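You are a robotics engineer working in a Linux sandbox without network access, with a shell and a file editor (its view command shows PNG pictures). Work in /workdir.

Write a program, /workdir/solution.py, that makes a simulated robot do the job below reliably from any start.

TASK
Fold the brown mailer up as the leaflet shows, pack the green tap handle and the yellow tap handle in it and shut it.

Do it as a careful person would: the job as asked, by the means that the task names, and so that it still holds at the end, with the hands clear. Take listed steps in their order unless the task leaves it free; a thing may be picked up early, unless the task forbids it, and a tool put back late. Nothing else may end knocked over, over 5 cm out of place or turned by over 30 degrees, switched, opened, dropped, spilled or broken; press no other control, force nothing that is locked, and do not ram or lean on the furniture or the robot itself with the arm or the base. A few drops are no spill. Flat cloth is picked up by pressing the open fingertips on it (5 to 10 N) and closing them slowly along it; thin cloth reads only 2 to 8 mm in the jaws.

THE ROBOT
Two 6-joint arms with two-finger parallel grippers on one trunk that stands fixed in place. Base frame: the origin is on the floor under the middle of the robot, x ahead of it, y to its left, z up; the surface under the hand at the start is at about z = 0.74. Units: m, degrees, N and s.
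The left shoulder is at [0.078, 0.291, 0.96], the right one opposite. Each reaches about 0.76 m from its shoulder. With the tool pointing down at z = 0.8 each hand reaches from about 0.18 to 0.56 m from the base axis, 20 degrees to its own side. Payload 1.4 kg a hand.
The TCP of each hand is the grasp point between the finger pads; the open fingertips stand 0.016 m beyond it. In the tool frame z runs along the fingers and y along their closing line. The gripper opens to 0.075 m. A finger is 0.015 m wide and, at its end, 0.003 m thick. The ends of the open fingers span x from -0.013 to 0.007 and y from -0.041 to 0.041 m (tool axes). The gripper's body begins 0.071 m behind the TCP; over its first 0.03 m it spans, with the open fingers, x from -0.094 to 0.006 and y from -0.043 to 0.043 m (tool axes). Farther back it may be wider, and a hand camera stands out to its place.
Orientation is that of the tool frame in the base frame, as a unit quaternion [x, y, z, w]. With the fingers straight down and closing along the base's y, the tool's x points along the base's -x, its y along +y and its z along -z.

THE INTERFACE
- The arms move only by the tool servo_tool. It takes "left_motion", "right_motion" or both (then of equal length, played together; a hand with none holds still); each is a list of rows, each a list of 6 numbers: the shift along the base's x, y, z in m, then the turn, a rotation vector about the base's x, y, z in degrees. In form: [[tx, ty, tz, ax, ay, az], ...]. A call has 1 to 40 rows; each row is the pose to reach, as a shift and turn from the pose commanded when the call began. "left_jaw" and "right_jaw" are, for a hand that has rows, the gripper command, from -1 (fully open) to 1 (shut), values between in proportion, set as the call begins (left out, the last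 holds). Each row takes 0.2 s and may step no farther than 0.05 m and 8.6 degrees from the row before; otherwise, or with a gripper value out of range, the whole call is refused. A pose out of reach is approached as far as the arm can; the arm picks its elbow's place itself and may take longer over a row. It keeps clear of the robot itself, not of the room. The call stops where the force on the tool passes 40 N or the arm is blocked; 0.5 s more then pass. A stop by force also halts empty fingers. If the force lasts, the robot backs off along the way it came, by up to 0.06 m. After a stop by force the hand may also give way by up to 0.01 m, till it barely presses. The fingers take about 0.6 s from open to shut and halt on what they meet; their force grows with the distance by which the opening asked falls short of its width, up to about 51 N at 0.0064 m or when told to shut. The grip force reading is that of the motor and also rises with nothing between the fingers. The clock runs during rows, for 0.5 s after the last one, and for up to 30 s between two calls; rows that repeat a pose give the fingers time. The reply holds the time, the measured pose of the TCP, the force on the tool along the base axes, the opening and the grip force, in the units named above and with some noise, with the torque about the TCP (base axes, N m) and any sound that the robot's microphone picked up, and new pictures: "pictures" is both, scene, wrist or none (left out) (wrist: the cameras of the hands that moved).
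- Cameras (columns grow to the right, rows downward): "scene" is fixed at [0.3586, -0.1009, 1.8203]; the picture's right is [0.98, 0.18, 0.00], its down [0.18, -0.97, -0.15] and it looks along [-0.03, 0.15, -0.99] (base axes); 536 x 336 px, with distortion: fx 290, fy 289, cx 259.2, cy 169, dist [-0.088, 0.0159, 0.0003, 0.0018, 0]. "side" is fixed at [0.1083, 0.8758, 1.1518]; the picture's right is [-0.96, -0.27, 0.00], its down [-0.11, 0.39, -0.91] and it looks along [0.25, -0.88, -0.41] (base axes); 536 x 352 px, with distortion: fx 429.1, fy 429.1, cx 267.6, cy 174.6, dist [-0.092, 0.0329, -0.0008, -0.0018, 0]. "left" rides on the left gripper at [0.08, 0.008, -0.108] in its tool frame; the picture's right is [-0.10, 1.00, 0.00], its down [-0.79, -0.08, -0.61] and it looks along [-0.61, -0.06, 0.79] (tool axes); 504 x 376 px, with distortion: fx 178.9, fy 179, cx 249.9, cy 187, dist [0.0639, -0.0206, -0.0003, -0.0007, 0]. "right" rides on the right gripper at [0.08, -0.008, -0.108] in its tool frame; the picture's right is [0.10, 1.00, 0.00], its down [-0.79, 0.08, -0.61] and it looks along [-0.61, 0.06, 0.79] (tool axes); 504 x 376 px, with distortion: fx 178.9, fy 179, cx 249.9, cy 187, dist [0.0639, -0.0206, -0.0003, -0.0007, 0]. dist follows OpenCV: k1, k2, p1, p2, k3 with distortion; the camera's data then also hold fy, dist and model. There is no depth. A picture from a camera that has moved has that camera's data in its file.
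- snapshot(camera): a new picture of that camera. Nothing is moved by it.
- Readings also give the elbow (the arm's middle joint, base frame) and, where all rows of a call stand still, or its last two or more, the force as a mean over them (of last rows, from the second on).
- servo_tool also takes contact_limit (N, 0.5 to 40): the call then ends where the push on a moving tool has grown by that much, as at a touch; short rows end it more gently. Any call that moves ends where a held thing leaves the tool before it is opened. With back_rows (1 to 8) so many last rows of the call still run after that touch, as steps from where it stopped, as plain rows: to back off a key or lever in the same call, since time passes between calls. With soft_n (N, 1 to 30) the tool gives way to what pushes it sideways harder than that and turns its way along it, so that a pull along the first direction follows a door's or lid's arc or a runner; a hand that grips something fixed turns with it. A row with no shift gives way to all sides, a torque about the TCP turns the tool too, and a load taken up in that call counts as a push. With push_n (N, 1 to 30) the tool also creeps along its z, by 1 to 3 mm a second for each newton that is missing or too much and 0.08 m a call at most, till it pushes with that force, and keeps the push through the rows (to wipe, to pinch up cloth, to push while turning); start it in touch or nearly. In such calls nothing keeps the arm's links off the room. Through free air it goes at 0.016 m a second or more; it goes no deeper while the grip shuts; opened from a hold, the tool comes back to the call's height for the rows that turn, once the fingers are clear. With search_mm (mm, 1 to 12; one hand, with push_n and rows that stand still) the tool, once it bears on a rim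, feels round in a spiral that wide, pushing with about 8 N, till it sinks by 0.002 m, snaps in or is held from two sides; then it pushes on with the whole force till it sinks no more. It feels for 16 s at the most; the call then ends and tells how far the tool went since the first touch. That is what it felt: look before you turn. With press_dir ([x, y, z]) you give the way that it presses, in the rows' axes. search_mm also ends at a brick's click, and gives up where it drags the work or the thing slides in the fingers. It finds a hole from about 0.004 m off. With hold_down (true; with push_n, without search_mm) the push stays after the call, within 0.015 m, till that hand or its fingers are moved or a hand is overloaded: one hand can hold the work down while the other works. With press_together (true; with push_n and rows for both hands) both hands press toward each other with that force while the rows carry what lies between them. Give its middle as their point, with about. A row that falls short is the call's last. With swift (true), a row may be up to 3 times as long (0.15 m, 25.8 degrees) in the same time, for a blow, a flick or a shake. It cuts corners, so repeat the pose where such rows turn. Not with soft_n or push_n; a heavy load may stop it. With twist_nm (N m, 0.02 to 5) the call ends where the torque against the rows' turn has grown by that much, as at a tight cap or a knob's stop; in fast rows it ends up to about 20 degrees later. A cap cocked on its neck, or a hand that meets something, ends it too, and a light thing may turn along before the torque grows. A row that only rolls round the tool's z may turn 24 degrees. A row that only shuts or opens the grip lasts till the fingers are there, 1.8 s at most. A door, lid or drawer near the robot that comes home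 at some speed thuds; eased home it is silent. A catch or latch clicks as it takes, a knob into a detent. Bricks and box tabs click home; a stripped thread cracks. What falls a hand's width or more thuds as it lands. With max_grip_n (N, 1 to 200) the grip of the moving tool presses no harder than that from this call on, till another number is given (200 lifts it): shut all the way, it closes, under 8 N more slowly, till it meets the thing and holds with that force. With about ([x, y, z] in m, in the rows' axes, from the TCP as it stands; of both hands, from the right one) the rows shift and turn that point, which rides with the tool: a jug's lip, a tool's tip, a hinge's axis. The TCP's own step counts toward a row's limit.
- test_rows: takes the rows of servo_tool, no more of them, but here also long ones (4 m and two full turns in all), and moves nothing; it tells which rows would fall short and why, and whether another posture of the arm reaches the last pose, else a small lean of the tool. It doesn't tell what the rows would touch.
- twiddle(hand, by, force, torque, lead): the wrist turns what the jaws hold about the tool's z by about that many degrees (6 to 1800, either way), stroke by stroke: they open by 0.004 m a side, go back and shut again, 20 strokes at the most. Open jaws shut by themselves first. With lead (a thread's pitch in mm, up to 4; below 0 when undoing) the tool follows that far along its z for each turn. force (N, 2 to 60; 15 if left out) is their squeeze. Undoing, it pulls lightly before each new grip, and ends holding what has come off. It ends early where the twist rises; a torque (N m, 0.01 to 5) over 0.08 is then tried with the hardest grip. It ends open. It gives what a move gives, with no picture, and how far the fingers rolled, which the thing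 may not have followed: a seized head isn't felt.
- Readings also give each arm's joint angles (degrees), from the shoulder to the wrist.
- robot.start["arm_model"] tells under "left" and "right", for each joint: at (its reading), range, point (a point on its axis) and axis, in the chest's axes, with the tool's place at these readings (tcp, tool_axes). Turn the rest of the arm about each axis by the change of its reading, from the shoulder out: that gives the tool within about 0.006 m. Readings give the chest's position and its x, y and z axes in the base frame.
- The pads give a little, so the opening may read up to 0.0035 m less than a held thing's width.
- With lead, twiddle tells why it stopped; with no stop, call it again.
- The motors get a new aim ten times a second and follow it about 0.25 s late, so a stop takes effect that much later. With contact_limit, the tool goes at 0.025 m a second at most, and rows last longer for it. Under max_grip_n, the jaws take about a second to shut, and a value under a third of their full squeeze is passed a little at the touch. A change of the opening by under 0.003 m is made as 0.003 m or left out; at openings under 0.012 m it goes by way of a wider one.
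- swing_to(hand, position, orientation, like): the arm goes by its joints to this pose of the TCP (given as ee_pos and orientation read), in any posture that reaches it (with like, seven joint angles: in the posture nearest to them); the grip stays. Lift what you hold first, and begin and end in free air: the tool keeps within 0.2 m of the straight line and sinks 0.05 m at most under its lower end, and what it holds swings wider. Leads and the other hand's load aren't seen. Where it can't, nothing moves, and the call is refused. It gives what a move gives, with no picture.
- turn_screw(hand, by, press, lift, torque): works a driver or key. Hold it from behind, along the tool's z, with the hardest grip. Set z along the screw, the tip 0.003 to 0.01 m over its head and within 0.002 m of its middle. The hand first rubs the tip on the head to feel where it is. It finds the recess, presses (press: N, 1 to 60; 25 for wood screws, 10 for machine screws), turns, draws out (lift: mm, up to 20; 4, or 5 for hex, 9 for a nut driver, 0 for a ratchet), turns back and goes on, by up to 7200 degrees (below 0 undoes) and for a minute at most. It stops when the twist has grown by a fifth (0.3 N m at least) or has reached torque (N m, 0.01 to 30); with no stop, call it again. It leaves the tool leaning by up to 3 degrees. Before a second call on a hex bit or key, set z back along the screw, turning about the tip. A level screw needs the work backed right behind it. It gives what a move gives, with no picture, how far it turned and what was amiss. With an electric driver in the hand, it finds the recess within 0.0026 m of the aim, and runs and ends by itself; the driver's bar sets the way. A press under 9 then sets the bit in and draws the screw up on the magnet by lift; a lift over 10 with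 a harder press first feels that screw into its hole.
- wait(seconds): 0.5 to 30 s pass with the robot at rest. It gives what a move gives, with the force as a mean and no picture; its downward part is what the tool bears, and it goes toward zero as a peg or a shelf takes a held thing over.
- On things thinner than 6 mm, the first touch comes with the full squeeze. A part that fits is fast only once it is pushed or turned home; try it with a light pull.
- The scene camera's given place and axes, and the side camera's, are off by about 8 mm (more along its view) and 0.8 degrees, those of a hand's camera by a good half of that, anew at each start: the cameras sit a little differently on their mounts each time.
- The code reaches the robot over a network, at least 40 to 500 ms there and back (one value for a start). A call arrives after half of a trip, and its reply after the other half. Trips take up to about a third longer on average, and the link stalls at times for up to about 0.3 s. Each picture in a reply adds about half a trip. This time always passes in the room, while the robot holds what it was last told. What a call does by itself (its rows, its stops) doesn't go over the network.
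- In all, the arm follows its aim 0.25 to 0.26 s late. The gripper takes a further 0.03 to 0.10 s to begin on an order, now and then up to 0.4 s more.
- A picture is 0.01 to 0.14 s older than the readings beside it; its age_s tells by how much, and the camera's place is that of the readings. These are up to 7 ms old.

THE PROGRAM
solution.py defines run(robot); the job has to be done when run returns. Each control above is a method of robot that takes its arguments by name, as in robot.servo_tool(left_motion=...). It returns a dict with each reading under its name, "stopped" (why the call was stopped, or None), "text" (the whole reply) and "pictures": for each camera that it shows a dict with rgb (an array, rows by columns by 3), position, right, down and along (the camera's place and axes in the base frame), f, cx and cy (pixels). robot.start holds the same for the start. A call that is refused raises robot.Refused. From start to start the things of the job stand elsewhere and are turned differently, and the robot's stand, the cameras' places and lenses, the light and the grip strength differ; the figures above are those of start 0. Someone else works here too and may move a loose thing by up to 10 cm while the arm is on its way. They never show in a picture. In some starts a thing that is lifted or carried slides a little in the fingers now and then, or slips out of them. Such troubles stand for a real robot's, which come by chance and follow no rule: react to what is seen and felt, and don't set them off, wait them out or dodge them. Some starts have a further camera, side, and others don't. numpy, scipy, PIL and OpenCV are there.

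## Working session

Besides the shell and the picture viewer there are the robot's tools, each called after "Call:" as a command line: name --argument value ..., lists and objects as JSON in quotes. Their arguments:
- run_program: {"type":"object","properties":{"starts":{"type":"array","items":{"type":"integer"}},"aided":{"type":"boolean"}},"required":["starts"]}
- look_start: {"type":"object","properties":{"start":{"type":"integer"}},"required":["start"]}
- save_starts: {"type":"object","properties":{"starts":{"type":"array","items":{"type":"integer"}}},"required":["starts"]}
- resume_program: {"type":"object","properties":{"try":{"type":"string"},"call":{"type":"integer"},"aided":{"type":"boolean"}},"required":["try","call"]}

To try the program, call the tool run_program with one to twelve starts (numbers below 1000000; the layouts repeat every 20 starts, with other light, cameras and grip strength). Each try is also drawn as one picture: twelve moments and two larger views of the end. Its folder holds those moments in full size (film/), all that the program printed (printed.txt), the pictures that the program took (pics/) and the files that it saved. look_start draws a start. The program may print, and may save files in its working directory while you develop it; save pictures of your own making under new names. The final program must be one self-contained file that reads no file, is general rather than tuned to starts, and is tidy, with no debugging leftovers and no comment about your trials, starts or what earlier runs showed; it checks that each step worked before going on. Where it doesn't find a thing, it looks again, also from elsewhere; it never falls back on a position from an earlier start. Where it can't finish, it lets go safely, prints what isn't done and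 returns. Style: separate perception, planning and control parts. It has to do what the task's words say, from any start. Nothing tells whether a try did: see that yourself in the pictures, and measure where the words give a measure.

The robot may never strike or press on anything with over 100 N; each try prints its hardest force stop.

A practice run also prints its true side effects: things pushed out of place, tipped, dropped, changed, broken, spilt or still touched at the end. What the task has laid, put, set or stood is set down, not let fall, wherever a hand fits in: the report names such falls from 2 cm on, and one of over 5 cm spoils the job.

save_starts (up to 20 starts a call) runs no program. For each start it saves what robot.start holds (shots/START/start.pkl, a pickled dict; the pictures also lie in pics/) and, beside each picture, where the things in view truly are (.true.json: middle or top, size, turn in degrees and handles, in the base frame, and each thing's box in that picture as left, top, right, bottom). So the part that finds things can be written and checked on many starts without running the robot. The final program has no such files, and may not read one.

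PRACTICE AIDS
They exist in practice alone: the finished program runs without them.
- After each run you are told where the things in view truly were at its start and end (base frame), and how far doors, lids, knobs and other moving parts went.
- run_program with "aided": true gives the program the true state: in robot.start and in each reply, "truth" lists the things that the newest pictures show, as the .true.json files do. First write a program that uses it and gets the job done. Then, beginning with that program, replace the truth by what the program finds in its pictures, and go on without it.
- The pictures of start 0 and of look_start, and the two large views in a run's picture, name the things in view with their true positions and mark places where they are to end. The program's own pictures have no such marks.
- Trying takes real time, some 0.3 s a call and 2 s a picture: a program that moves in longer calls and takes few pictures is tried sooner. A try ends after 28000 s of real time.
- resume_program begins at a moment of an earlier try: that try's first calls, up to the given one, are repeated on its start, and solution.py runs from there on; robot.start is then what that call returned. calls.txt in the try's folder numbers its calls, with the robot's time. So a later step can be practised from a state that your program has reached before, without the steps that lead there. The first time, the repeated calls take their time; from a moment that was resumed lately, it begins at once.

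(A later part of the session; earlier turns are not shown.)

```bash
cd /workdir; cat src/50_control.py src/55_bench.py
```

```text
# ======================================================================================
# Control
# ======================================================================================

FRICTION_LAG = np.array([0.48, 0.5, 0.6, 0.85, 0.85, 0.85])
LAG_PER_TORQUE = np.array([0.1, 0.125, 0.09, 0.25, 1.2, 0.0]) / 1000
UNBORNE_WEIGHT = 0.03
JOINT_STIFFNESS = np.array([70.0, 70.0, 70.0, 20.0, 20.0, 10.0]) * 1000
ROW_SHIFT, ROW_TURN, MOST_ROWS = 48.0, 8.3, 40


def read_pose(reply, hand):
    x, y, z, w = unit(reply[f"{hand}_orientation"])
    v = np.array([x, y, z])
    matrix = (w * w - v @ v) * np.eye(3) + 2 * np.outer(v, v) + 2 * w * np.cross(np.eye(3), v)
    return pose(matrix, np.array(reply[f"{hand}_ee_pos"]) * 1000)


class Arm:
    """One arm: its readings, its errors as far as they are known, and what it was last told."""

    def __init__(self, name, start):
        self.name = name
        chest = pose(np.array(start["chest axes"]).T, np.array(start["chest position"]) * 1000)
        self.chain = self.nominal = Chain(start["arm_model"][name], chest)
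        self.mount = self.given_mount = inverse(read_pose(start, name)) @ camera_pose(start["pictures"][name])
        self.lags = np.array([FRICTION_LAG, FRICTION_LAG])
        self.read(start)
        self.give_in()

    def read(self, reply):
        coarse = np.array(reply[f"{self.name}_joint angles"])[JOINTS]
        fine = self.nominal.solve(read_pose(reply, self.name), coarse)
        self.q = coarse if fine is None or np.abs(fine - coarse).max() > 1 else fine
        self.opening = reply[f"{self.name}_gripper_width"] * 1000
        self.force = np.array(reply[f"{self.name}_wrist_force"])

    def give_in(self):
        """The robot has taken the measured pose as its command."""
        self.aim, self.goal, self.push = self.q.copy(), self.q.copy(), np.zeros(3)

    @property
    def pose(self):
        return self.chain.forward(self.q)

    @property
    def target(self):
        return self.chain.forward(self.goal)

    @property
    def parts(self):
        return arm_parts(self.chain, self.q, self.opening)

    @property
    def miss(self):
        """From where the fingertips are to where they are meant to be."""
        return carry(self.target, TIP) - carry(self.pose, TIP)

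    def trace(self, steps):
        """Joint readings that put the true tool at each step's pose."""
        goals = [self.goal]
        for step in steps:
            goals.append(self.chain.reach(step.pose, goals[-1], LEEWAY))
            if goals[-1] is None:
                raise Unreachable(f"the {self.name} arm cannot reach a pose that it needs")
        return np.array(goals[1:])

    def bend(self, q, push):
        """How far the soft joints must be commanded beyond their place to push with this force,
        and by how much more their friction then makes them trail."""
        torque, weight = self.chain.jacobian(q, TIP)[1][:3].T @ push, self.chain.weight(q)
        return (np.degrees((torque - UNBORNE_WEIGHT * weight) / JOINT_STIFFNESS),
                LAG_PER_TORQUE * np.abs(torque - weight))

    def push_for(self, shift):
        """The force with which the soft joints resist this shift of the fingertips."""
        jacobian = self.chain.jacobian(self.q, TIP)[1][:3]
        return np.linalg.solve(jacobian / JOINT_STIFFNESS @ jacobian.T, shift)

    def lead(self, goals, steps, linger):
        """Commands for the rows: ahead of the goal by the friction's lag while a joint moves."""
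        aims, bend = [], self.bend(self.goal, self.push)[0]
        was = self.goal if np.any(self.push) else self.q
        for goal, step in zip(goals, steps):
            before, (bend, lag) = bend, self.bend(goal, step.push)
            way = np.clip((goal - was) / 0.04 + np.clip((bend - before) / 0.1, -1, 1), -1, 1)
            aims.append(goal + bend + way * (lag + np.where(way > 0, *self.lags)))
            was = goal
        aims += [aims[-1]] * linger + [was + bend]
        limits = self.chain.limits
        return np.clip([self.kept_off(aim) for aim in aims], limits[:, 0] + 0.3, limits[:, 1] - 0.3), way

    def kept_off(self, aim):
        """The command, moved ahead if it lies in the space that the robot keeps free before its trunk."""
        short = 4.0 - trunk_gap(self.nominal, aim)
        moved = self.nominal.solve(shifted(self.nominal.forward(aim), (short, 0, 0)), aim) if short > 0 else None
        return aim if moved is None else moved

    def learn(self, way):
        """After a move through free air, what is left of each joint's error is a lag misjudged."""
        for j in np.flatnonzero(np.abs(way) == 1):
            row = 0 if way[j] > 0 else 1
            self.lags[row, j] += 0.5 * np.clip((self.goal[j] - self.q[j]) * way[j], -0.4, 0.4)


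class Rig:
    """Both arms and the cameras."""

    def __init__(self, robot):
        self.robot = robot
        self.reply = robot.start
        self.clicks = 0
        self.adrift = set()
        self.calibrated = False
        self.scene = camera_pose(robot.start["pictures"]["scene"])
        self.casts = {camera: colour_cast(picture["rgb"]) for camera, picture in robot.start["pictures"].items()}
        self.arms = {hand: Arm(hand, robot.start) for hand in HANDS}

    def call(self, control, **arguments):
        self.reply = getattr(self.robot, control)(**arguments)
        self.clicks += "click" in self.reply["text"]
        for arm in self.arms.values():
            arm.read(self.reply)
        return self.reply

    def look(self, camera):
        """A new picture, with what the arms cover left out of account."""
        view = View(camera, self.robot.snapshot(camera=camera)["pictures"][camera], self.casts[camera])
        if camera in self.arms:
            arm = self.arms[camera]
            view.joints = arm.nominal.solve(view.given @ inverse(arm.given_mount), arm.q)
            view.opening, view.pose = arm.opening, arm.chain.forward(view.joints) @ arm.mount
        else:
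            view.pose = self.scene
        view.hide([part for arm in self.arms.values() for part in arm.parts])
        return view

    def move(self, paths, speed=30.0, spin=6.0, jaws=None, linger=1, free=False, **options):
        """Takes the hands along their paths of steps together; speed and spin are for one row."""
        steps = {hand: subdivide(Step(self.arms[hand].target, self.arms[hand].push), path, speed, spin)
                 for hand, path in paths.items()}
        count = max(map(len, steps.values()))
        aims, goals, ways = {}, {}, {}
        for hand, own in steps.items():
            arm = self.arms[hand]
            goals[hand] = arm.trace(own)
            aims[hand], ways[hand] = arm.lead(goals[hand], own, linger + count - len(own))
        for hand, opening in (jaws or {}).items():
            options[f"{hand}_jaw"] = float(np.clip(1 - 2 * opening / JAW_SPAN, -1, 1))
        self.play(aims, options)
        for hand, own in steps.items():
            arm = self.arms[hand]
            arm.goal, arm.push = goals[hand][-1], own[-1].push
            if free:
                arm.learn(ways[hand])

    def paced(self, rows):
        """The rows, with more between them wherever one step would be too long."""
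        last, out = {hand: self.arms[hand].aim for hand in rows[0]}, []
        for row in rows:
            parts = max(row_count(*map(self.arms[hand].nominal.forward, (last[hand], row[hand])),
                                  ROW_SHIFT, ROW_TURN, (0, 0, 0)) for hand in row)
            out += [{hand: last[hand] + (row[hand] - last[hand]) * (k + 1) / parts for hand in row}
                    for k in range(parts)]
            last = row
        return out

    def play(self, aims, options):
        """Sends joint commands as rows. A stop because card has slid off the fingers is no trouble."""
        rows = [dict(zip(aims, row)) for row in zip(*aims.values())]
        while rows:
            rows = self.paced(rows)
            chunk, rows = rows[:MOST_ROWS], rows[MOST_ROWS:]
            for hand in chunk[0]:
                arm = self.arms[hand]
                origin = arm.nominal.forward(arm.aim)
                options[f"{hand}_motion"] = [
                    [*(t[:3, 3] - origin[:3, 3]) / 1000, *rotation_vector(t[:3, :3] @ origin[:3, :3].T)]
                    for t in (arm.nominal.forward(row[hand]) for row in chunk)]
                arm.aim = chunk[-1][hand]
            reply = self.call("servo_tool", **options)
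            if "left the tool" in (reply["stopped"] or ""):
                held = {hand: arm.aim for hand, arm in self.arms.items()}
                rows = [{**held, **row} for row in chunk[int(re.search(r"row (\d+)", reply["stopped"])[1]) - 1:] + rows]
                for arm in self.arms.values():
                    arm.aim = arm.q.copy()
            elif reply["stopped"] or "out of reach" in reply["text"]:
                for hand in HANDS if reply["stopped"] else chunk[0]:
                    self.arms[hand].give_in()
                    self.adrift.add(hand)
                raise Trouble(f"a move ended early: {reply['stopped'] or 'out of reach'}")

    def anchor(self, hand):
        """After a move that ended early, makes sure of a free hand's command by giving it anew."""
        if hand in self.adrift:
            arm = self.arms[hand]
            arm.give_in()
            self.call("swing_to", hand=hand, position=self.reply[f"{hand}_ee_pos"],
                      orientation=self.reply[f"{hand}_orientation"], like=self.reply[f"{hand}_joint angles"])
            self.adrift.remove(hand)

    def follow(self, paths, speed=5.0, most=8.0, rows=2, gain=(0.8, 0.8, 0.8)):
        """Takes hands along paths against a load, pushing harder, up to a limit, wherever they fall behind."""
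        steps = {hand: subdivide(Step(self.arms[hand].target, self.arms[hand].push), path, speed, 6.0)
                 for hand, path in paths.items()}
        extra = {hand: np.zeros(3) for hand in paths}
        for first in range(0, max(map(len, steps.values())), rows):
            self.move({hand: [Step(step.pose, step.push + extra[hand]) for step in own[first:first + rows]]
                       for hand, own in steps.items() if first < len(own)})
            for hand in paths:
                extra[hand] += gain * self.arms[hand].push_for(self.arms[hand].miss * np.sign(gain))
                extra[hand] *= min(1.0, most / (np.linalg.norm(extra[hand]) + 1e-9))

    def settle(self, *hands, within=0.7):
        """Nudges hands that are in free air until they are where they are meant to be."""
        for _ in range(3):
            off = [hand for hand in hands if np.linalg.norm(self.arms[hand].miss) > within]
            if not off:
                return
            self.move({hand: [Step(self.arms[hand].target)] for hand in off}, linger=2, free=True)

    def grip(self, hand, opening, **options):
        """Opens or shuts the fingers while the arm holds still."""
        self.call("servo_tool", **{f"{hand}_motion": [[0.0] * 6] * 2,
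                                   f"{hand}_jaw": float(np.clip(1 - 2 * opening / JAW_SPAN, -1, 1))}, **options)


class Bench:
    """The hands at the table: what is known of the things on it, and moves in the mailer's frame."""

    def __init__(self, rig):
        self.rig = rig
        self.place = self.leaflet = None
        self.folds = {name: 0.0 for name in PANELS if name != "floor"}
        self.locked = set()
        self.handles = {}
        self.holds = {}
        self.laden = set()

    def world(self, hand, step):
        step, frame = as_step(step), self.place @ MIRROR[hand]
        return Step(frame @ step.pose @ MIRROR[hand], frame[:3, :3] @ step.push)

    def local(self, hand, measured=False):
        """Where a hand is meant to be, or is, in the frame of its moves."""
        arm = self.rig.arms[hand]
        return MIRROR[hand] @ inverse(self.place) @ (arm.pose if measured else arm.target) @ MIRROR[hand]

    def go(self, hand, path, opening=None, **options):
        self.rig.move({hand: [self.world(hand, step) for step in path]},
                      jaws=None if opening is None else {hand: opening}, **options)

    def follow(self, hand, path, **options):
        self.rig.follow({hand: [self.world(hand, step) for step in path]}, **options)

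    def withdraw(self, hand, *shifts, back=0.0, speed=15.0):
        """Stops pushing, draws the tool back along its fingers and then shifts it."""
        tool = self.local(hand)
        self.go(hand, [tool, drawn_back(tool, back)] + [shifted(drawn_back(tool, back), s) for s in shifts], speed=speed)

    def obstacles(self):
        things = [(self.place, mailer_points(self.folds)), (self.leaflet, LEAFLET_POINTS), (np.eye(4), [UP])]
        things += [(place, HANDLE_POINTS) for place in self.handles.values()]
        return np.vstack([carry(place, points) for place, points in things if place is not None])

    def router(self, hand, opening, things):
        arm = self.rig.arms[hand]
        return Router(arm.chain, SIDE[hand], max(arm.opening, opening), things,
                      np.vstack(self.rig.arms[OTHER[hand]].parts))

    def travel(self, hand, tool, opening=None):
        """Takes a hand through free air to a pose in the base frame."""
        self.let_go(hand)
        arm = self.rig.arms[hand]
        if opening in (None, JAW_SPAN) and arm.opening > 70 and row_count(arm.target, tool, 10, 3) == 1:
            return
        path = self.router(hand, opening or 0.0, self.obstacles()).plan(arm.goal, tool)
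        self.rig.move({hand: path}, speed=40, spin=8, jaws=None if opening is None else {hand: opening}, free=True)

    def approach(self, hand, step, opening=None):
        self.travel(hand, self.world(hand, step).pose, opening)

    def step_aside(self, *hands):
        for hand in hands:
            self.travel(hand, aside(hand), JAW_SPAN)

    def look(self, camera):
        """A picture, with the arms and the leaflet left out of account."""
        view = self.rig.look(camera)
        if self.leaflet is not None:
            view.hide([carry(self.leaflet, LEAFLET_POINTS)], 6)
        return view

    def search(self, what, hands, finder, least):
        """What a finder makes out with this least fit, in pictures from more and more places."""
        place, fit = finder(self.look("scene"))
        for hand in hands:
            for viewpoint in searching(hand):
                if fit < least:
                    self.travel(hand, viewpoint, JAW_SPAN)
                    place, fit = finder(self.look(hand))
        if fit < least:
            raise Trouble(f"{what} is nowhere to be seen")
        return place

    def locate(self, colour):
        """Finds a handle, first with its own hand's camera near where it was and then anywhere."""
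        hand, fit = HANDLES[colour], 0.0
        if colour in self.handles:
            place, fit = find_handle(self.look(hand), colour, self.handles[colour][:3, 3])
        if fit < 0.33:
            place = self.search(f"the {colour} handle", [hand], lambda view: find_handle(view, colour), 0.33)
        self.handles[colour] = place

    def look_out(self, hand):
        self.travel(hand, lookout(hand, self.place), JAW_SPAN)

    def measure(self, views, doubtful):
        place, folds, fit = track(views, self.place, self.folds, doubtful, self.locked)
        if fit < 50:
            raise Trouble("the pictures do not show the mailer as it should be")
        self.place, self.folds = place, folds

    def survey(self, looker=None, expected=None):
        """Measures the mailer's place and folds anew. A free hand may go to where it sees it well."""
        self.folds.update(expected or {})
        if looker:
            self.look_out(looker)
        self.measure([self.rig.look(camera) for camera in ("scene", *HANDS)], list(expected or {}))

    def take_stock(self):
        """Measures the mailer with all of its folds in doubt."""
        self.look_out("left")
        self.survey("right", self.folds)

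    def hold(self, hand, spot):
        """Presses the mailer on the table with a hand's fingertips."""
        if self.holds.get(hand) == spot:
            return
        lean, point, force, opening = HOLDS[spot]
        point = np.array([*point, CARD])
        self.approach(hand, touching(lean, point, clear=70), opening)
        self.go(hand, [touching(lean, point, clear=9)], free=True)
        self.rig.settle(hand)
        self.go(hand, [touching(lean, point), touching(lean, point, force=force)], speed=3)
        self.holds[hand] = spot

    def hold_wall(self, hand, wall):
        """Pinches a wall of the box and presses it on the table."""
        if self.holds.get(hand) == wall:
            return
        grip, thickest = WALL_GRIPS[wall]
        self.approach(hand, shifted(grip, (-15, 0, 50)), 36)
        self.go(hand, [shifted(grip, 26 * UP)], free=True)
        self.rig.settle(hand)
        self.go(hand, [grip], speed=10)
        self.pinch(hand, f"the {wall}", 1.0, thickest)
        self.go(hand, [Step(grip, -10 * UP)])
        self.holds[hand] = wall

    def let_go(self, hand):
        spot = self.holds.pop(hand, None)
        if spot in WALL_GRIPS:
            self.go(hand, [self.local(hand)])
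            self.rig.grip(hand, 30)
            self.withdraw(hand, (0, 0, 26), (-18, 0, 60))
        elif spot == "back wall":
            self.withdraw(hand, (15, 10, 0), (15, 70, 20))
        elif spot:
            self.withdraw(hand, (0, 0, 65))

    def pinch(self, hand, what, thinnest=1.0, thickest=4.5):
        self.rig.grip(hand, 0)
        if not thinnest < self.rig.arms[hand].opening < thickest:
            raise Trouble(f"the {hand} fingers did not get hold of {what}")

    def require(self, fold, low, high=180.0):
        if not low < self.folds[fold] < high:
            raise Trouble(f"the crease of the {fold} stands at {self.folds[fold]:.0f} degrees")

    def release(self):
        """Gets both hands off whatever they are at."""
        for hand in sorted(HANDS, key=self.holds.__contains__):
            arm = self.rig.arms[hand]
            if hand in self.holds:
                self.let_go(hand)
            elif arm.pose[2, 3] < TABLE_Z + 190:
                self.rig.move({hand: [arm.pose]})
                if hand in self.laden and arm.opening > HANDLE_WIDTH / 2:
                    self.rig.move({hand: [shifted(arm.pose, (TABLE_Z + 5 - carry(arm.pose, TIP)[2]) * UP)]}, speed=8)
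                self.laden.discard(hand)
                self.rig.grip(hand, arm.opening + 20 * (arm.opening > 1), max_grip_n=200)
                self.rig.move({hand: [drawn_back(arm.target, 60)]}, speed=10)
            self.rig.anchor(hand)
        self.step_aside(*HANDS)
```

```bash
cd /workdir; cat src/10_geometry.py; cat dev/aid.py; cat dev/x3.py
```

```text
import re
from contextlib import suppress
from copy import copy
from functools import cached_property, lru_cache

import cv2
import numpy as np
from scipy.ndimage import gaussian_filter1d, map_coordinates
from scipy.optimize import least_squares
from scipy.sparse.csgraph import dijkstra
from scipy.spatial import ConvexHull, cKDTree


class Trouble(Exception):
    """A step cannot be done or did not work."""


class Unreachable(Trouble):
    """An arm cannot get to a pose."""


# ======================================================================================
# Geometry: lengths in mm, angles in degrees, poses as 4 x 4 matrices
# ======================================================================================

HANDS = ("left", "right")
SIDE = {"left": 1, "right": -1}
OTHER = {"left": "right", "right": "left"}
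TABLE_Z = 740.0


def sin(angle):
    return np.sin(np.radians(angle))


def cos(angle):
    return np.cos(np.radians(angle))


def wrap(angle):
    return (angle + 180.0) % 360.0 - 180.0


def unit(v):
    v = np.asarray(v, float)
    return v / (np.linalg.norm(v, axis=-1, keepdims=True) + 1e-12)


def rotation(vector):
    """Rotation matrix of a rotation vector."""
    return cv2.Rodrigues(np.radians(np.asarray(vector, float)))[0]


def rotation_vector(matrix):
    m = matrix[:3, :3]
    v = np.array([m[2, 1] - m[1, 2], m[0, 2] - m[2, 0], m[1, 0] - m[0, 1]]) / 2
    s, c = np.linalg.norm(v), (np.trace(m) - 1) / 2
    if c < -0.99:
        return np.degrees(cv2.Rodrigues(np.ascontiguousarray(m))[0].ravel())
    return np.degrees(v * (np.arctan2(s, c) / s if s > 1e-9 else 1.0))


def pose(matrix=None, position=(0, 0, 0)):
    t = np.eye(4)
    if matrix is not None:
        t[:3, :3] = matrix
    t[:3, 3] = position
    return t


def planar(x, y, yaw, z=TABLE_Z):
    return pose(rotation([0, 0, yaw]), (x, y, z))


def yaw_of(t):
    return np.degrees(np.arctan2(t[1, 0], t[0, 0]))


def place_of(t):
    return np.array([t[0, 3], t[1, 3], yaw_of(t)])


def turn_about(point, vector):
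    r = rotation(vector)
    return pose(r, point - r @ point)


def inverse(t):
    return pose(t[:3, :3].T, -t[:3, :3].T @ t[:3, 3])


def carry(t, points):
    return np.asarray(points, float) @ t[:3, :3].T + t[:3, 3]


def axes(z, x):
    """Tool axes with the fingers along z and the flat side of the fingers toward x."""
    z = unit(z)
    x = unit(np.asarray(x, float) - z * np.dot(x, z))
    return np.stack([x, np.cross(z, x), z], axis=1)


# ======================================================================================
# The mailer. Its frame: origin on the table under the middle of the floor panel,
# x toward the lid, y along the long side, z up.
# ======================================================================================

CARD = 3.0
FRONT_X, BACK_X, LID_X, TUCK_X, BLANK_END = -51.5, 51.5, 112.6, 212.2, 266.5
EAR_Y, WING_Y, OUTER_Y, TOP_Y, INNER_Y, RIM_Y = 99.9, 91.9, 103.3, 164.3, 171.1, 230.0
FRONT_EDGE = -113.0
CUT, FOLD = True, False


def mailer_panels():
    """name: (parent, point on the crease, axis of the crease, outline), parents first."""
    def whole(half, closing):
        back = [(x, -y, half[i - 1][2] if i else closing) for i, (x, y, _) in enumerate(half)]
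        return half + back[::-1]

    panels = {
        "floor": (None, None, None, whole([(FRONT_X, OUTER_Y, FOLD), (BACK_X, OUTER_Y, FOLD)], FOLD)),
        "front": ("floor", (FRONT_X, 0), (0, 1), whole(
            [(-102.5, 2, CUT), (-104, 5.5, CUT), (-107.5, 9.3, CUT), (FRONT_EDGE, 11, CUT),
             (FRONT_EDGE, EAR_Y, FOLD), (FRONT_X, EAR_Y, FOLD)], CUT)),
        "back": ("floor", (BACK_X, 0), (0, -1), whole([(BACK_X, EAR_Y, FOLD), (LID_X, EAR_Y, FOLD)], FOLD)),
        "lid": ("back", (LID_X, 0), (0, -1), whole([(LID_X, WING_Y, FOLD), (TUCK_X, WING_Y, FOLD)], FOLD)),
        "tuck": ("lid", (TUCK_X, 0), (0, -1), whole(
            [(TUCK_X, 88.5, CUT), (248, 88.5, CUT), (256, 85, CUT), (263, 78, CUT), (BLANK_END, 68, CUT)], FOLD)),
    }
    sided = {
        "front ear": ("front", EAR_Y, [(-111.5, EAR_Y, CUT), (-111, 123, CUT), (-96, 146, CUT), (-58, 146, CUT),
                                       (-55, 143, CUT), (-55, EAR_Y, FOLD)]),
        "back ear": ("back", EAR_Y, [(55, EAR_Y, CUT), (55, 143, CUT), (58, 146, CUT), (95, 146, CUT),
                                     (109.5, 124, CUT), (110.5, EAR_Y, FOLD)]),
        "wing": ("lid", WING_Y, [(115, WING_Y, CUT), (116, 101, CUT), (120, 112, CUT), (127, 122, CUT),
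                                 (137, 131, CUT), (147, 138, CUT), (157, 144, CUT), (187, 144, CUT),
                                 (205.5, WING_Y, FOLD)]),
        "outer": ("floor", OUTER_Y, [(-52.5, OUTER_Y, CUT), (-52.5, TOP_Y, FOLD), (52.5, TOP_Y, CUT),
                                     (52.5, OUTER_Y, FOLD)]),
        "top": ("outer", TOP_Y, [(-48.5, TOP_Y, CUT), (-48.3, INNER_Y, FOLD), (48.3, INNER_Y, CUT),
                                 (48.5, TOP_Y, FOLD)]),
        "inner": ("top", INNER_Y, [(-48.3, INNER_Y, CUT), (-46, RIM_Y, CUT), (-10, RIM_Y, CUT), (-9, 233.5, CUT),
                                   (9, 233.5, CUT), (10, RIM_Y, CUT), (46, RIM_Y, CUT), (48.3, INNER_Y, FOLD)]),
    }
    for hand, s in SIDE.items():
        for name, (parent, y, outline) in sided.items():
            parent = parent if parent in panels else f"{hand} {parent}"
            panels[f"{hand} {name}"] = (parent, (0, s * y), (s, 0), [(u, s * v, cut) for u, v, cut in outline])
    return panels


PANELS = mailer_panels()


def panel_poses(folds):
    """Where each panel is in the mailer's frame, as a move from its place in the flat blank."""
    poses = {}
    for name, (parent, point, axis, _) in PANELS.items():
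        if parent is None:
            poses[name] = np.eye(4)
        else:
            poses[name] = poses[parent] @ turn_about(np.array([*point, CARD / 2]),
                                                     np.array([*axis, 0.0]) * folds.get(name, 0.0))
    return poses


def fill(corners, spacing):
    """Points all over a polygon, and along its sides."""
    corners = np.array([c[:2] for c in corners], np.float32)
    grid = np.stack(np.meshgrid(*map(np.arange, corners.min(axis=0), corners.max(axis=0), [spacing] * 2)), axis=-1)
    points = [p for p in grid.reshape(-1, 2) if cv2.pointPolygonTest(corners, tuple(map(float, p)), False) > 0]
    for a, b in zip(corners, np.roll(corners, -1, axis=0)):
        points += list(np.linspace(a, b, int(np.linalg.norm(b - a) / spacing) + 1, endpoint=False))
    return np.array(points)


def at_height(points, z):
    return np.c_[points, np.full(len(points), z)]


def lattice(xs, ys):
    return np.stack(np.meshgrid(xs, ys), axis=-1).reshape(-1, 2)


PANEL_POINTS = {name: at_height(fill(panel[3], 5.0), CARD / 2) for name, panel in PANELS.items()}


def mailer_points(folds):
    return np.vstack([carry(t, PANEL_POINTS[name]) for name, t in panel_poses(folds).items()])


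# ======================================================================================
# A tap handle. Its frame: origin on the table under its middle, x toward the paddle's end.
# The leaflet. Its frame: origin at the middle of its foot, x the way that it leans.
# ======================================================================================

HANDLES = {"green": "left", "yellow": "right"}
HANDLE_TOP, HANDLE_WIDTH = 18.0, 35.0
HANDLE_PROFILE = np.array([(-75, 8), (-61, 8), (-60, 9.5), (-29, 9.8), (-1, 17), (68, 19), (75, 14)])
HANDLE_OUTLINE = np.vstack([HANDLE_PROFILE, HANDLE_PROFILE[::-1] * [1, -1]])
HANDLE_POINTS = np.vstack([at_height(fill(HANDLE_OUTLINE, 8.0), z) for z in (0, HANDLE_TOP)])
LEAFLET_WIDTH, LEAFLET_LENGTH, LEAFLET_LEAN = 420.0, 297.0, 25.0


def on_leaflet(points):
    """Points given by their way up the leaflet and across it."""
    return np.c_[points[:, 0] * sin(LEAFLET_LEAN), points[:, 1], points[:, 0] * cos(LEAFLET_LEAN)]


LEAFLET_POINTS = on_leaflet(lattice(np.linspace(0, LEAFLET_LENGTH, 31), np.linspace(-0.5, 0.5, 43) * LEAFLET_WIDTH))


class Spy:
    """keeps the newest pictures and truth"""
    def __init__(s,robot): s.r=robot;s.start=robot.start;s.Refused=robot.Refused;s.pics={};s.T={};s.calls=0;s.t=0
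    def __getattr__(s,n):
        def f(**k):
            r=getattr(s.r,n)(**k);s.calls+=1;s.t=r.get('time_s',s.t)
            if n=='snapshot':
                c=k['camera'];p=dict(r['pictures'][c]);p['rgb']=cv2.imencode('.png',np.asarray(p['rgb'],np.uint8))[1];s.pics[c]=p;s.T.update(truth(r))
            elif r.get('stopped'): print('  STOP',r['stopped'][:100])
            elif 'out of reach' in r['text']: print('  REACH',[l for l in r['text'].split('\n') if 'reach' in l])
            return r
        return f
def short(folds,was=None):
    return ' '.join(f"{AB[k]}={a:.0f}" for k,a in folds.items() if abs(a-(was or {}).get(k,0))>(1.6 if was else .6))
def caller():
    fs=[f.name for f in traceback.extract_stack() if hasattr(Job,f.name) and f.name not in('survey','measure','look','go','follow','__init__','peek')]
    return fs[-1] if fs else '?'
class Traced(Rig):
    def move(s,paths,*a,**k):
        Rig.move(s,paths,*a,**k)
        if not k.get('free') and 'job' in NOW: NOW['job'].peek(list(paths)[0])
NOW={}
class Aided(Job):
    C=np.eye(4);n=0;last={}
    def log(s,kind,**d):
        spy=s.rig.robot;s.n+=1
        pickle.dump(dict(kind=kind,by=caller(),job=plain(s),pics=dict(spy.pics),T=dict(spy.T),**d),open('log%03d.pkl'%s.n,'wb'));spy.pics={};spy.T={}
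    def calibrate(s):
        spy=s.rig.robot;look=s.rig.look;V=[]
        def keep(c): v=look(c);V.append((c,spy.pics[c],v.joints,v.opening));return v
        s.rig.look=keep;before=plain(s.place)
        try: Job.calibrate(s)
        finally: del s.rig.look;s.log('cal',views=V,before=before)
        s.rig.look('scene')
        if 'brown mailer' in spy.T:
            t=true_place(spy.T);s.C=s.place@inverse(t);print('cal: place off',place_of(s.place)-place_of(t),'leaflet',place_of(s.leaflet))
    def measure(s,views,changed):
        spy=s.rig.robot;T=dict(spy.T);s.log('survey',changed=changed);F=true_folds(T);was=s.place;t0=time.process_time()
        place,folds,fit=track(views,s.place,s.folds,changed,s.locked)
        e=place_of(place)-place_of(s.C@true_place(T)) if 'brown mailer' in T else np.full(3,np.nan)
        bad=' '.join(f"{AB[k]}~{folds[k]:.0f}/{a:.0f}" for k,a in F.items() if abs(folds[k]-a)>3.5)
        print(f"{s.n} {caller()} c{spy.calls} {place_of(place).round(1).tolist()} d{(place_of(place)-place_of(was)).round().astype(int).tolist()} e{e.round(1).tolist()} fit{fit:.0f}",short(F,s.last),'|',bad);s.last={**s.last,**F}
        if fit<50: raise Trouble("the pictures do not show the mailer as it should be")
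        s.place,s.folds=place,folds
    def regauge(s,c,grasp):
        g=Job.regauge(s,c,grasp);T=s.rig.robot.T.get(c+' tap handle');a=s.rig.arms[HANDLES[c]]
        if T: print('  regauge',c,round(g[0,3],1),'true',(inverse(s.C@planar(T['centre'][0]*1000,T['centre'][1]*1000,T['yaw']))@a.pose)[:2,3].round(1),'o',round(a.opening,1))
        return g
    def peek(s,hand,force=False):
        if caller() not in TRACE and not force: return
        spy=s.rig.robot;spy.T={}
        for c in PEEK or (hand,): spy.snapshot(camera=c)
        F=true_folds(spy.T);P=place_of(inverse(s.place)@s.C@true_place(spy.T)).round() if 'brown mailer' in spy.T else np.zeros(3)
        I=lambda v:','.join(str(int(round(x))) for x in v);a=s.rig.arms[hand]
        print(f'  c{spy.calls}',hand[0],I(carry(s.local(hand,True),TIP)),'m'+I(a.miss),'p'+I(a.push),f'o{a.opening:.0f}','box'+I(P) if np.abs(P).max()>0 else '',short(F,s.last));s.last={**s.last,**F}
    def locate(s,c):
        Job.locate(s,c);T=s.rig.robot.T.get(c+' tap handle');s.log('handle',colour=c)
        if T: print(f'{s.n} {c}',place_of(s.handles[c]).round().tolist(),'off',wrap(place_of(s.handles[c])-place_of(s.C@planar(T['centre'][0]*1000,T['centre'][1]*1000,T['yaw']))).round(1).tolist())
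    def pinch(s,hand,what,*a):
        try: Job.pinch(s,hand,what,*a)
        finally: print('  pinch',what,round(s.rig.arms[hand].opening,1))
    def release(s):
        e=sys.exc_info()[1];print('  at',[f'{f.name}:{f.lineno}' for f in traceback.extract_tb(e.__traceback__)][1:]) if e else 0
        spy=s.rig.robot;spy.T={}
        for c in ('scene',*HANDS): spy.snapshot(camera=c)
        print('  state',short(true_folds(spy.T)));s.log('fail');Job.release(s)
import sys,builtins
def print(*a):
    line=' '.join(map(str,a));open('log.txt','a').write(line+'\n')
    if line.startswith(('Try','END','TROUBLE','CRASH')): builtins.print(line[:110])
TRACE=();PEEK=HANDS;GOES=HANDS;RESUME=None;UNTIL=99
def run(robot):
    spy=Spy(robot);first=0
    if RESUME:
        d=pickle.load(open('/workdir/runs/%s/step%02d.pkl'%RESUME,'rb'));job=unplain(d['job']);job.rig.robot=spy;first=RESUME[1];spy.calls=d['calls']
    else: job=Aided(Traced(spy))
    NOW["job"]=job
    for k,(what,step) in list(enumerate(STEPS))[first:UNTIL]:
        if k>first:
            job.rig.call('wait',seconds=0.5);pickle.dump(dict(job=plain(job),calls=spy.calls),open('step%02d.pkl'%k,'wb'))
        print(f'== {k} {what} call {spy.calls} t {spy.t:.0f}')
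        try:
            if not persist(job,what,getattr(Aided,step.__name__)): print('TROUBLE',k,what);return
        except Exception as e:
            print('CRASH',k,repr(e));print(traceback.format_exc());return
    print('END t',spy.t)

def exp(s):
    spy=s.rig.robot;flap=WING
    for worker in ("right","left"):
        holder=OTHER[worker];s.hold(holder,"lid");s.survey(worker);name=f"{worker} wing"
        def nail(): return carry(s.local(worker,True),(5,JAW_SPAN/2,TIP_Z))-[0,flap.edge,0]
        def ang():
            spy.T={};spy.snapshot(camera=worker);return true_folds(spy.T).get(name,np.nan)
        def st(a=True): n=nail();return f"[{n[1]:.1f} {n[2]:.1f}]"+(f"{ang():.1f}" if a else "")
        V=[((7,-18),12,3),((18,-18),7,2),((18,-18),7,5),((18,-18),12,5),((12,-10),8,4),((28,-18),10,5),((12,-18),16,6)]
        for k,(lean,F,D) in enumerate(V+[V[3 if worker=="right" else 0]]):
            flap.flick_lean=lean;last=k==len(V)
            if k==0: s.approach(worker,flap.nail(20,40),JAW_SPAN)
            s.go(worker,[flap.nail(8,12)],free=True);s.rig.settle(worker)
            s.go(worker,[flap.nail(8,-2),flap.nail(8,-2,(0,0,-2))],speed=3);z=nail()[2];out=[st(False)]
            s.go(worker,[flap.nail(-4,z,(0,-2,-2)),flap.nail(-3,z,(0,-F,-D))],speed=3);out.append(st(False))
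            arc=lambda A:[flap.nail(49*cos(a)-52,z+52*sin(a),(0,-F+0.01*F*a,0)) for a in A]
            for A in ((4,8),) if not last else ((4,8),(12,),(16,),(20,),(28,),(36,)):
                s.go(worker,arc(A),speed=3);out.append(st())
            _,b,zz=nail();s.go(worker,[flap.nail(b+3,zz+2),flap.nail(10,zz+8)],speed=8);r=ang()
            if not last:
                s.go(worker,[flap.nail(-14,16),flap.nail(-14,1,(0,0,-4)),flap.nail(-14,1),flap.nail(-14,12)],speed=6)
            print('X',worker[0],lean,F,D,*out,f'rest {r:.1f}',f'flat {ang():.1f}')
        s.look_out(worker)
Aided.exp=exp;Job.exp=exp;STEPS[3:]=[('exp',exp)];TRIES=2
```

```bash
cd /workdir; for s in 117; do awk '/^== 8/,/^== 9/' runs/082_start$s/log.txt | cut -c1-200 | head -40; done; grep -c "crease of the left top" runs/082_start*/log.txt; grep -c "crease of the right top" runs/082_start*/log.txt; cat dev/lib.py | head -80
```

```text
== 8 roll the left wall in call 543 t 999
35 raise_side c557 [428.1, -13.7, 5.1] d[0, 0, 0] e[-1.4, -0.5, -0.7] fit212  | Rfe~91/87 Rw~19/23
Try 1 to roll the left wall in: the crease of the left top stands at 2 degrees.
  at ['roll_first_side:2210', 'raise_side:2147', 'require:1837']
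  state B=73 F=66 lid=-34 Lbe=88 Lfe=92 Rbe=88 Rfe=87 Rw=23
37 take_stock c568 [430.3, -14.1, 5.5] d[2, 0, 0] e[-0.3, -1.0, -0.3] fit352  | Li~-4/-0
38 raise_side c587 [428.3, -13.4, 5.4] d[-2, 1, 0] e[-1.3, -0.3, -0.4] fit214  | 
Try 2 to roll the left wall in: the crease of the left top stands at -3 degrees.
  at ['roll_first_side:2210', 'raise_side:2147', 'require:1837']
  state B=73 F=66 lid=-34 Lbe=88 Lfe=92 Rbe=88 Rfe=87 Rw=22
40 take_stock c601 [430.3, -14.2, 5.7] d[2, -1, 0] e[-0.3, -1.0, -0.1] fit352  | 
41 raise_side c621 [428.2, -13.8, 5.5] d[-2, 0, 0] e[-1.4, -0.6, -0.3] fit213  | 
Try 3 to roll the left wall in: the crease of the left top stands at -3 degrees.
  at ['roll_first_side:2210', 'raise_side:2147', 'require:1837']
  state B=73 F=66 lid=-34 Lbe=88 Lfe=92 Rbe=88 Rfe=86 Rw=22
43 take_stock c632 [430.5, -14.0, 5.8] d[2, 0, 0] e[-0.1, -0.8, 0.0] fit355  | 
44 raise_side c652 [428.3, -13.6, 5.6] d[-2, 0, 0] e[-2.3, -0.4, -0.2] fit212  | 
Try 4 to roll the left wall in: the crease of the left top stands at -3 degrees.
  at ['roll_first_side:2210', 'raise_side:2147', 'require:1837']
  state B=73 F=66 lid=-34 Lbe=88 Lfe=92 Rbe=88 Rfe=86 Rw=22
TROUBLE 8 roll the left wall in
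runs/082_start113/log.txt:1
runs/082_start114/log.txt:0
runs/082_start115/log.txt:0
runs/082_start116/log.txt:1
runs/082_start117/log.txt:4
runs/082_start118/log.txt:1
runs/082_start119/log.txt:0
runs/082_start120/log.txt:0
runs/082_start121/log.txt:1
runs/082_start122/log.txt:1
runs/082_start124/log.txt:0
runs/082_start127/log.txt:1
runs/082_start113/log.txt:0
runs/082_start114/log.txt:0
runs/082_start115/log.txt:0
runs/082_start116/log.txt:0
runs/082_start117/log.txt:0
runs/082_start118/log.txt:0
runs/082_start119/log.txt:0
runs/082_start120/log.txt:0
runs/082_start121/log.txt:0
runs/082_start122/log.txt:0
runs/082_start124/log.txt:0
runs/082_start127/log.txt:0
import pickle, os, time, traceback
np.set_printoptions(precision=2,suppress=True,linewidth=200)
def truth(r):
    return {t['name'].replace('brown mailer ',''):t for t in r.get('truth',[])}
TN={'back':'back wall','front':'front wall','lid':'lid','tuck':'tuck flap'};AB={'back':'B','front':'F','lid':'lid','tuck':'tuck'}
for s_,S_ in(('left','L'),('right','R')):
    for a_,b_,c_ in(('back ear','back ear','be'),('front ear','front ear','fe'),('outer','outer wall','o'),('top','wall top','t'),('inner','inner wall','i'),('wing','lid wing','w')):
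        TN[f'{s_} {a_}']=f'{s_} {b_}';AB[f'{s_} {a_}']=S_+c_
def true_folds(T): return {k:T[n]['now'] for k,n in TN.items() if n in T}
def true_place(T):
    m=T['brown mailer']; return planar(m['centre'][0]*1000,m['centre'][1]*1000,m['yaw']+90)
def plain(x):
    if isinstance(x,dict): return {k:plain(v) for k,v in x.items()}
    if isinstance(x,(list,tuple)): return type(x)(plain(v) for v in x)
    if type(x).__name__ in('Job','Aided','Rig','Traced','Arm','Chain','Belief'): return {'__class':type(x).__name__,**{k:plain(v) for k,v in x.__dict__.items() if k!='robot'}}
    return x
def unplain(x):
    if isinstance(x,dict):
        d={k:unplain(v) for k,v in x.items()}
        if '__class' in d:
            c=globals()[d.pop('__class')];o=c.__new__(c);o.__dict__=d
            if 'offsets' in d: o.nominal=o.chain;o.chain=o.chain.corrected(d.pop('offsets'))
            return o
        return d
    if isinstance(x,(list,tuple)): return type(x)(unplain(v) for v in x)
    return x
def overlay(v,M,folds={},scale=1):
    im=cv2.resize(np.uint8(np.clip(v.rgb[...,::-1],0,255)*(0.7+0.3*v.clear[...,None])),None,fx=scale,fy=scale,interpolation=cv2.INTER_CUBIC)
    for k,t in panel_poses(folds).items():
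        c=np.array([[*p[:2],CARD/2] for p in PANELS[k][3]]);c=np.vstack([c,c[:1]])
        pts=np.vstack([np.linspace(a,b,max(2,int(np.linalg.norm(a-b)/3))) for a,b in zip(c,c[1:])])
        w=carry(M@t,pts);w=w[carry(inverse(v.pose),w)[:,2]>20]
        for p in (v.project(w)+0.5)*scale-0.5: cv2.circle(im,(int(round(p[0])),int(round(p[1]))),0,(255,255,0))
    return im
```

```bash
cd /workdir; cat src/37_tracking.py; cat dev/ed.py; cat dev/t1.py; cat dev/dry.py
```

```text
NAMES = list(PANELS)


def descends(name, ancestor):
    return name is not None and (name == ancestor or descends(PANELS[name][0], ancestor))


def panel_edges(spacing=5.0):
    """Points along the outlines of all panels in the flat blank: their panels' numbers, places and directions."""
    rows = []
    for number, (_, _, _, outline) in enumerate(PANELS.values()):
        corners = np.array([c[:2] for c in outline], np.float32)
        corners = corners[::int(np.sign(cv2.contourArea(corners, oriented=True)))]
        for a, b in zip(corners, np.roll(corners, -1, axis=0)):
            count = int(np.linalg.norm(b - a) / spacing)
            rows += [(number, *(a + (b - a) * (k + 0.5) / count), *unit(b - a)) for k in range(count)]
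    rows = np.array(rows)
    return rows[:, 0].astype(int), at_height(rows[:, 1:3], CARD / 2), at_height(rows[:, 3:], 0.0)


RIDES = np.array([[descends(name, ancestor) for ancestor in NAMES] for name in NAMES])
EDGE_PANELS, EDGE_POINTS, EDGE_WAYS = panel_edges()


def first_hits(poses, rays):
    """The panel that each ray from a camera meets first (-1 for none), and after how many of its lengths."""
    origins = -np.einsum("kji,kj->ki", poses[:, :3, :3], poses[:, :3, 3])[:, None]
    ways = rays @ poses[:, :3, :3]
    lengths = (CARD / 2 - origins[..., 2]) / (ways[..., 2] + 1e-9)
    met = panel_at(origins + lengths[..., None] * ways) == np.arange(len(poses))[:, None]
    lengths = np.where(met & (lengths > 0), lengths, np.inf)
    return np.where(np.isfinite(lengths.min(axis=0)), lengths.argmin(axis=0), -1), lengths.min(axis=0)


class Sketch:
    """The edges of some of the mailer's panels as they should show in a view."""

    def __init__(self, view, mailer, folds, shown):
        self.view = view
        self.poses = poses = mailer @ np.array(list(panel_poses(folds).values()))
        chosen = shown[EDGE_PANELS]
        panels = EDGE_PANELS[chosen]
        turns = poses[panels, :3, :3]
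        points = np.einsum("nij,nj->ni", turns, EDGE_POINTS[chosen]) + poses[panels, :3, 3]
        ways = np.einsum("nij,nj->ni", turns, EDGE_WAYS[chosen])
        across = np.cross(unit(points), ways) * np.sign((points * turns[:, :, 2]).sum(axis=1, keepdims=True))
        outward, distances = -unit(across), np.linalg.norm(points, axis=1)
        points += turns[:, :, 2] * CARD / 2 * np.clip(4 * (outward * turns[:, :, 2]).sum(axis=1, keepdims=True), -1, 1)
        cover, lengths = first_hits(poses, points)
        beyond, _ = first_hits(poses, points + outward * (2 + 1.5 * distances / view.focal[0])[:, None])
        alike = np.abs((poses[beyond, :3, 2] * turns[:, :, 2]).sum(axis=1)) > cos(15)
        pixels = view.pixels(points)
        keep = ((points[:, 2] > 0.5 * distances) & (np.linalg.norm(across, axis=1) > 0.3)
                & ((cover == panels) | (lengths > 1 - 4 / distances)) & ((beyond < 0) | ~alike)
                & (sample(view.clear.astype(np.float32), pixels) > 0.9))
        self.panels, self.points, self.outward = panels[keep], points[keep], outward[keep]
        self.pixels, self.normals = image_normals(view, self.points, ways[keep], self.outward)
        self.outermost = beyond[keep] < 0
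        self.scale = np.abs(((view.pixels(self.points + self.outward) - self.pixels) * self.normals).sum(axis=1))

    def sharpness(self, offsets):
        """How clearly the picture has an edge so many pixels beside each point."""
        line = self.pixels[:, None] + self.normals[:, None] * offsets[..., None]
        slopes = cv2.remap(self.view.slopes, line.astype(np.float32), None, cv2.INTER_LINEAR)
        colour, shade = np.moveaxis((slopes.reshape(*line.shape, 2) * self.normals[:, None, None]).sum(axis=3), 2, 0)
        return np.where(self.outermost[:, None], -colour / 0.05, np.abs(shade) / 0.06)

    def score(self):
        """Above 0 as far as the picture has these edges, below 0 as far as it has not."""
        if not len(self.points):
            return 0.0
        sharpness = self.sharpness(np.maximum(self.scale, 0.7)[:, None] * [-1, 0, 1]).max(axis=1)
        return (np.clip(sharpness, 0, 1) - 0.5) @ (np.minimum(self.scale, 0.7) * np.where(self.outermost, 1, 0.6))

    def offsets(self, reach):
        """How many mm outside of each point the picture's edge is, and the weight of that."""
        steps = np.linspace(-1, 1, 21)
        span = np.maximum(reach * self.scale, 1.5)
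        share, height, k = strongest(self.sharpness(span[:, None] * steps) * (1 - 0.4 * steps ** 2), steps)
        weight = ramp(height, 0.3, 0.9) * (np.abs(share) < 0.85) * np.where(self.outermost, 1, 0.4)
        return share * span / self.scale, weight / (1.5 ** 2 + (0.8 / self.scale) ** 2)


CREASES = [(np.array([*point, CARD / 2]), np.array([*axis, 0.0])) for _, point, axis, _ in list(PANELS.values())[1:]]
ALL_PANELS = np.ones(len(NAMES), bool)
SIGHT_NOISE = np.array([0.6, 0.6, 0.6, 1.2, 1.2, 1.2])


def twist(point, axis):
    """The turn and the shift that a degree about an axis through this point makes."""
    return np.radians(np.r_[axis, np.cross(point, axis)])


FOLD_RANGES = {"front": (-3, 104), "back": (-3, 104), "lid": (-75, 98), "tuck": (-15, 120), "ear": (-20, 110),
               "wing": (-15, 130), "outer": (-3, 98), "top": (-6, 102), "inner": (-9, 112)}


class Tracker:
    """Fits the mailer's place and folds to some views of it, and allows for small errors of the hands' cameras."""

    def __init__(self, views, place, folds, locked):
        self.views = views
        self.prior = np.r_[place_of(place), [folds[name] for name in NAMES[1:]], np.zeros(6 * len(views))]
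        self.x = self.prior.copy()
        self.spread = np.r_[30, 30, 10, np.where(np.isin(NAMES[1:], list(locked)), 0.01, 4.0),
                            np.concatenate([SIGHT_NOISE * (0.1 if v.joints is None else 1) for v in views])]
        self.errors = np.arange(2 + len(NAMES), len(self.x)).reshape(-1, 6)

    @property
    def place(self):
        return planar(*self.x[:3])

    @property
    def folds(self):
        return dict(zip(NAMES[1:], self.x[3:]))

    def sketches(self, shown):
        return [Sketch(view, pose(None, error[3:]) @ turn_about(SIGHT_PIVOT, error[:3]) @ inverse(view.pose) @ self.place,
                       self.folds, shown) for view, error in zip(self.views, self.x[self.errors])]

    def score(self, shown):
        return sum(sketch.score() for sketch in self.sketches(shown))

    def jacobian(self, sketch, errors):
        """How far each edge point moves outward for a mm or a degree of each unknown."""
        mailer, turn = sketch.poses[0], inverse(sketch.view.pose)[:3, :3]
        twists = np.zeros((len(self.x), 6))
        twists[:2, 3:], twists[2] = turn.T[:2], twist(mailer[:3, 3], turn[:, 2])
        twists[3:2 + len(NAMES)] = [twist(carry(t, point), t[:3, :3] @ axis)
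                                    for t, (point, axis) in zip(sketch.poses[1:], CREASES)]
        twists[errors] = np.vstack([[twist(SIGHT_PIVOT, axis) for axis in np.eye(3)], np.eye(6)[3:]])
        jacobian = np.c_[np.cross(sketch.points, sketch.outward), sketch.outward] @ twists.T
        jacobian[:, 2:2 + len(NAMES)] *= RIDES[sketch.panels]
        return jacobian

    def refine(self, reaches, shown):
        """Draws the edges of these panels to the nearest ones in the pictures, within so many mm."""
        for reach in reaches:
            parts = [(self.jacobian(sketch, errors), *sketch.offsets(reach))
                     for sketch, errors in zip(self.sketches(shown), self.errors) if len(sketch.points)]
            if not parts:
                return
            jacobian, offsets, weights = map(np.concatenate, zip(*parts))
            step = np.zeros(len(self.x))
            for tolerance in (reach, reach / 2, reach / 3, reach / 3):
                trust = jacobian.T * weights / (1 + ((offsets - jacobian @ step) / max(tolerance, 1.5)) ** 2) / 3
                step = np.linalg.solve(trust @ jacobian + np.diag(self.spread ** -2.0),
                                       trust @ offsets + (self.prior - self.x) / self.spread ** 2)
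            self.x += step

    def seek(self, spans):
        """Goes to the place round about at which the card's colour fills the mailer's outline best."""
        patterns = []
        for sketch in self.sketches(ALL_PANELS):
            points, outward = sketch.points[sketch.outermost][::3], sketch.outward[sketch.outermost][::3]
            if len(points) > 5:
                points, weights = contrast(*(carry(inverse(sketch.poses[0]), points + way * outward) for way in (-9, 9)))
                patterns.append((sketch.view, sketch.view.card, points, weights * len(points)))
        if patterns:
            self.x[:3] = match(patterns, self.x[:3], spans, (12, 12, 5))[0]

    def scan(self, name):
        """Sets a fold to the angle at which the pictures have the most of the edges that turn with it."""
        k, angles, scores = 2 + NAMES.index(name), np.arange(*FOLD_RANGES[name.split()[-1]], 2.5), []
        for self.x[k] in angles:
            scores.append(self.score(RIDES[:, k - 2]) - 3 * min(abs(self.x[k] - self.prior[k]) / 20, 1))
        self.x[k], self.spread[k] = angles[np.argmax(scores)], 20.0
        self.prior[k] = self.x[k]


def track(views, place, folds, doubtful, locked):
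    """The mailer's place and folds, and how well they fit. Doubtful folds may stand at any angle."""
    doubtful = [name for name in NAMES if name in doubtful and name not in locked]
    shown = np.array([name not in locked or not name.endswith(("ear", "inner")) for name in NAMES])
    sure = shown & ~RIDES[:, np.isin(NAMES, doubtful) & (len(doubtful) < 4)].any(axis=1)
    near, far = (Tracker(views, place, folds, locked) for _ in range(2))
    far.seek((110, 110, 30))
    for tracker in (near, far):
        tracker.refine((10, 6, 4), sure)
    tracker = max(near, far, key=lambda t: t.score(sure))
    for name in doubtful:
        tracker.scan(name)
    tracker.refine((6, 4, 3), shown)
    return tracker.place, tracker.folds, tracker.score(shown)
def sub(p,*pairs):
    p='/workdir/'+p;s=open(p).read()
    for a,b in pairs:
        assert a in s,(p,a)
        s=s.replace(a,b)
    open(p,'w').write(s)
def cut(p,a,b,new):
    p='/workdir/'+p;s=open(p).read();i=s.index(a);j=s.index(b,i) if b else len(s)
    open(p,'w').write(s[:i]+new+s[j:])
from base import *
ims=[]
for n in map(int,sys.argv[2].split(',')):
    d=logd(sys.argv[1],n)
    for v in views_of(d):
        if v.name=='scene':
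            c=v.project(d['place'][:3,3]).astype(int)
            im=np.uint8(np.clip(v.rgb[...,::-1],0,255)*(0.7+0.3*v.clear[...,None]))[c[1]-75:c[1]+50,c[0]-84:c[0]+84]
            ims.append(cv2.resize(im,None,fx=3,fy=3,interpolation=cv2.INTER_CUBIC))
        else: ims.append(np.uint8(np.clip(v.rgb[...,::-1],0,255)*(0.7+0.3*v.clear[...,None])))
cv2.imwrite('/workdir/v/s.png',tile(ims,3))
"""usage: dry.py start [leaflet x] : runs the job kinematically and reports tight spots"""
import sys,json
from base import *
import base
G=base.__dict__
def dry(st,leaf=None,first=1,until=99,force=None):
    S=load(st);T={}
    for f in glob.glob(f'/workdir/shots/{st}/pics/*.true.json'):
        for x in json.load(open(f))['things']: T[x['name']]=x
    class Fake: start=S
    worst={}
    class Dry(Rig):
        def call(s,*a,**k): s.clicks+=1;return s.reply
        def look(s,c): return None
        def play(s,aims,options): s.aims=aims
        def grip(s,h,o,**k): s.arms[h].opening=o;s.clicks+=1
        def move(s,paths,speed=30.,spin=6.,jaws=None,**k):
            for h,o in (jaws or {}).items(): s.arms[h].opening=o
            Q={h:s.arms[h].trace(subdivide(Step(s.arms[h].target,s.arms[h].push),p,speed,spin)) for h,p in paths.items()}
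            Rig.move(s,paths,speed,spin,jaws,**{**k,'free':False});g=dict(arms=99,trunk=99,low=99,joint=99,leaf=99,handle=99)
            for h in Q:
                a=s.arms[h];other=cKDTree(np.vstack(s.arms[OTHER[h]].parts));lf=cKDTree(carry(job.leaflet,LEAFLET_POINTS))
                hd=cKDTree(np.vstack([np.zeros((1,3))]+[carry(p,HANDLE_POINTS) for p in job.handles.values() if abs(p[1,3])>150]))
                for q,aim in zip(Q[h],s.aims[h]):
                    parts=arm_parts(a.chain,q,a.opening);P=np.vstack(parts[:6]+parts[7:])
                    for n,val in dict(arms=other.query(P,distance_upper_bound=30)[0].min(),leaf=lf.query(P,distance_upper_bound=40)[0].min(),handle=hd.query(P,distance_upper_bound=30)[0].min(),
                        trunk=min(trunk_distance(P).min(),trunk_distance(np.vstack(arm_parts(a.chain,aim,a.opening)[:6]+arm_parts(a.chain,aim,a.opening)[7:])).min()),joint=a.chain.margin(aim),low=np.vstack(parts[2:6]+parts[7:])[:,2].min()-TABLE_Z).items(): g[n]=min(g[n],val)
                a.q=a.goal.copy();a.aim=s.aims[h][-1]
            fr='/'.join(f.name for f in traceback.extract_stack() if hasattr(Job,f.name) and f.name not in('go','follow','travel','__init__'))+':'+str([f.lineno for f in traceback.extract_stack() if hasattr(Job,f.name) and f.name!='__init__'][0])
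            for n,lim in dict(arms=10,trunk=5,low=10,joint=7,leaf=20,handle=15).items():
                if g[n]<lim and not(n=='handle' and 'pa' in fr): worst.setdefault(fr,{});worst[fr][n]=round(min(g[n],worst[fr].get(n,99)))
    class J(Job):
        def look(s,c): return None
        def measure(s,*a): pass
        def locate(s,c): pass
        def regauge(s,c,g): return g
        def pinch(s,h,w,*a): s.rig.arms[h].opening=35 if 'handle' in w else 2
    job=J(Dry(Fake));job.place=true_place(T);job.leaflet=planar(leaf or LEAF[st],LEAFY[st],0)
    job.handles={c:planar(*np.array(T[c+' tap handle']['centre'][:2])*1000,T[c+' tap handle']['yaw']) for c in HANDLES}
    for h,a in job.rig.arms.items(): a.q=a.chain.posture(aside(h),a.q);a.give_in()
    if force:
        st=(st,*force);job.handles={c:berths(h)[0][1] for c,h in HANDLES.items()};job.place=planar(*force);J.slide=lambda s,*x,**k:None
        if first>5: job.folds.update({'back':72,'lid':-35,'right wing':22,'front':28})
        if first>9: job.folds.update(BOX)
    for k,(what,step) in list(enumerate(STEPS))[first:until]:
        t0=time.time()
        try: step(job)
        except Trouble as e: print(st,k,'TROUBLE',e,[f'{f.name}:{f.lineno}' for f in traceback.extract_tb(e.__traceback__)][1:]);break
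        finally:
            for fr,w in worst.items(): print(st,k,fr,w)
            worst.clear()
LEAF=[593,605,595,708,616,607,611,599,621,733,781,619,613,611,713,596,609,607,606,605]
LEAFY=[122,-20,-31,19,-9,-46,-197,76,61,-115,-54,-147,-85,-38,86,20,-165,43,139,-167]
if __name__=='__main__':
    a=sys.argv[1:]
    for st in eval(a[0]+','): dry(st,*map(eval,a[1:]))
```

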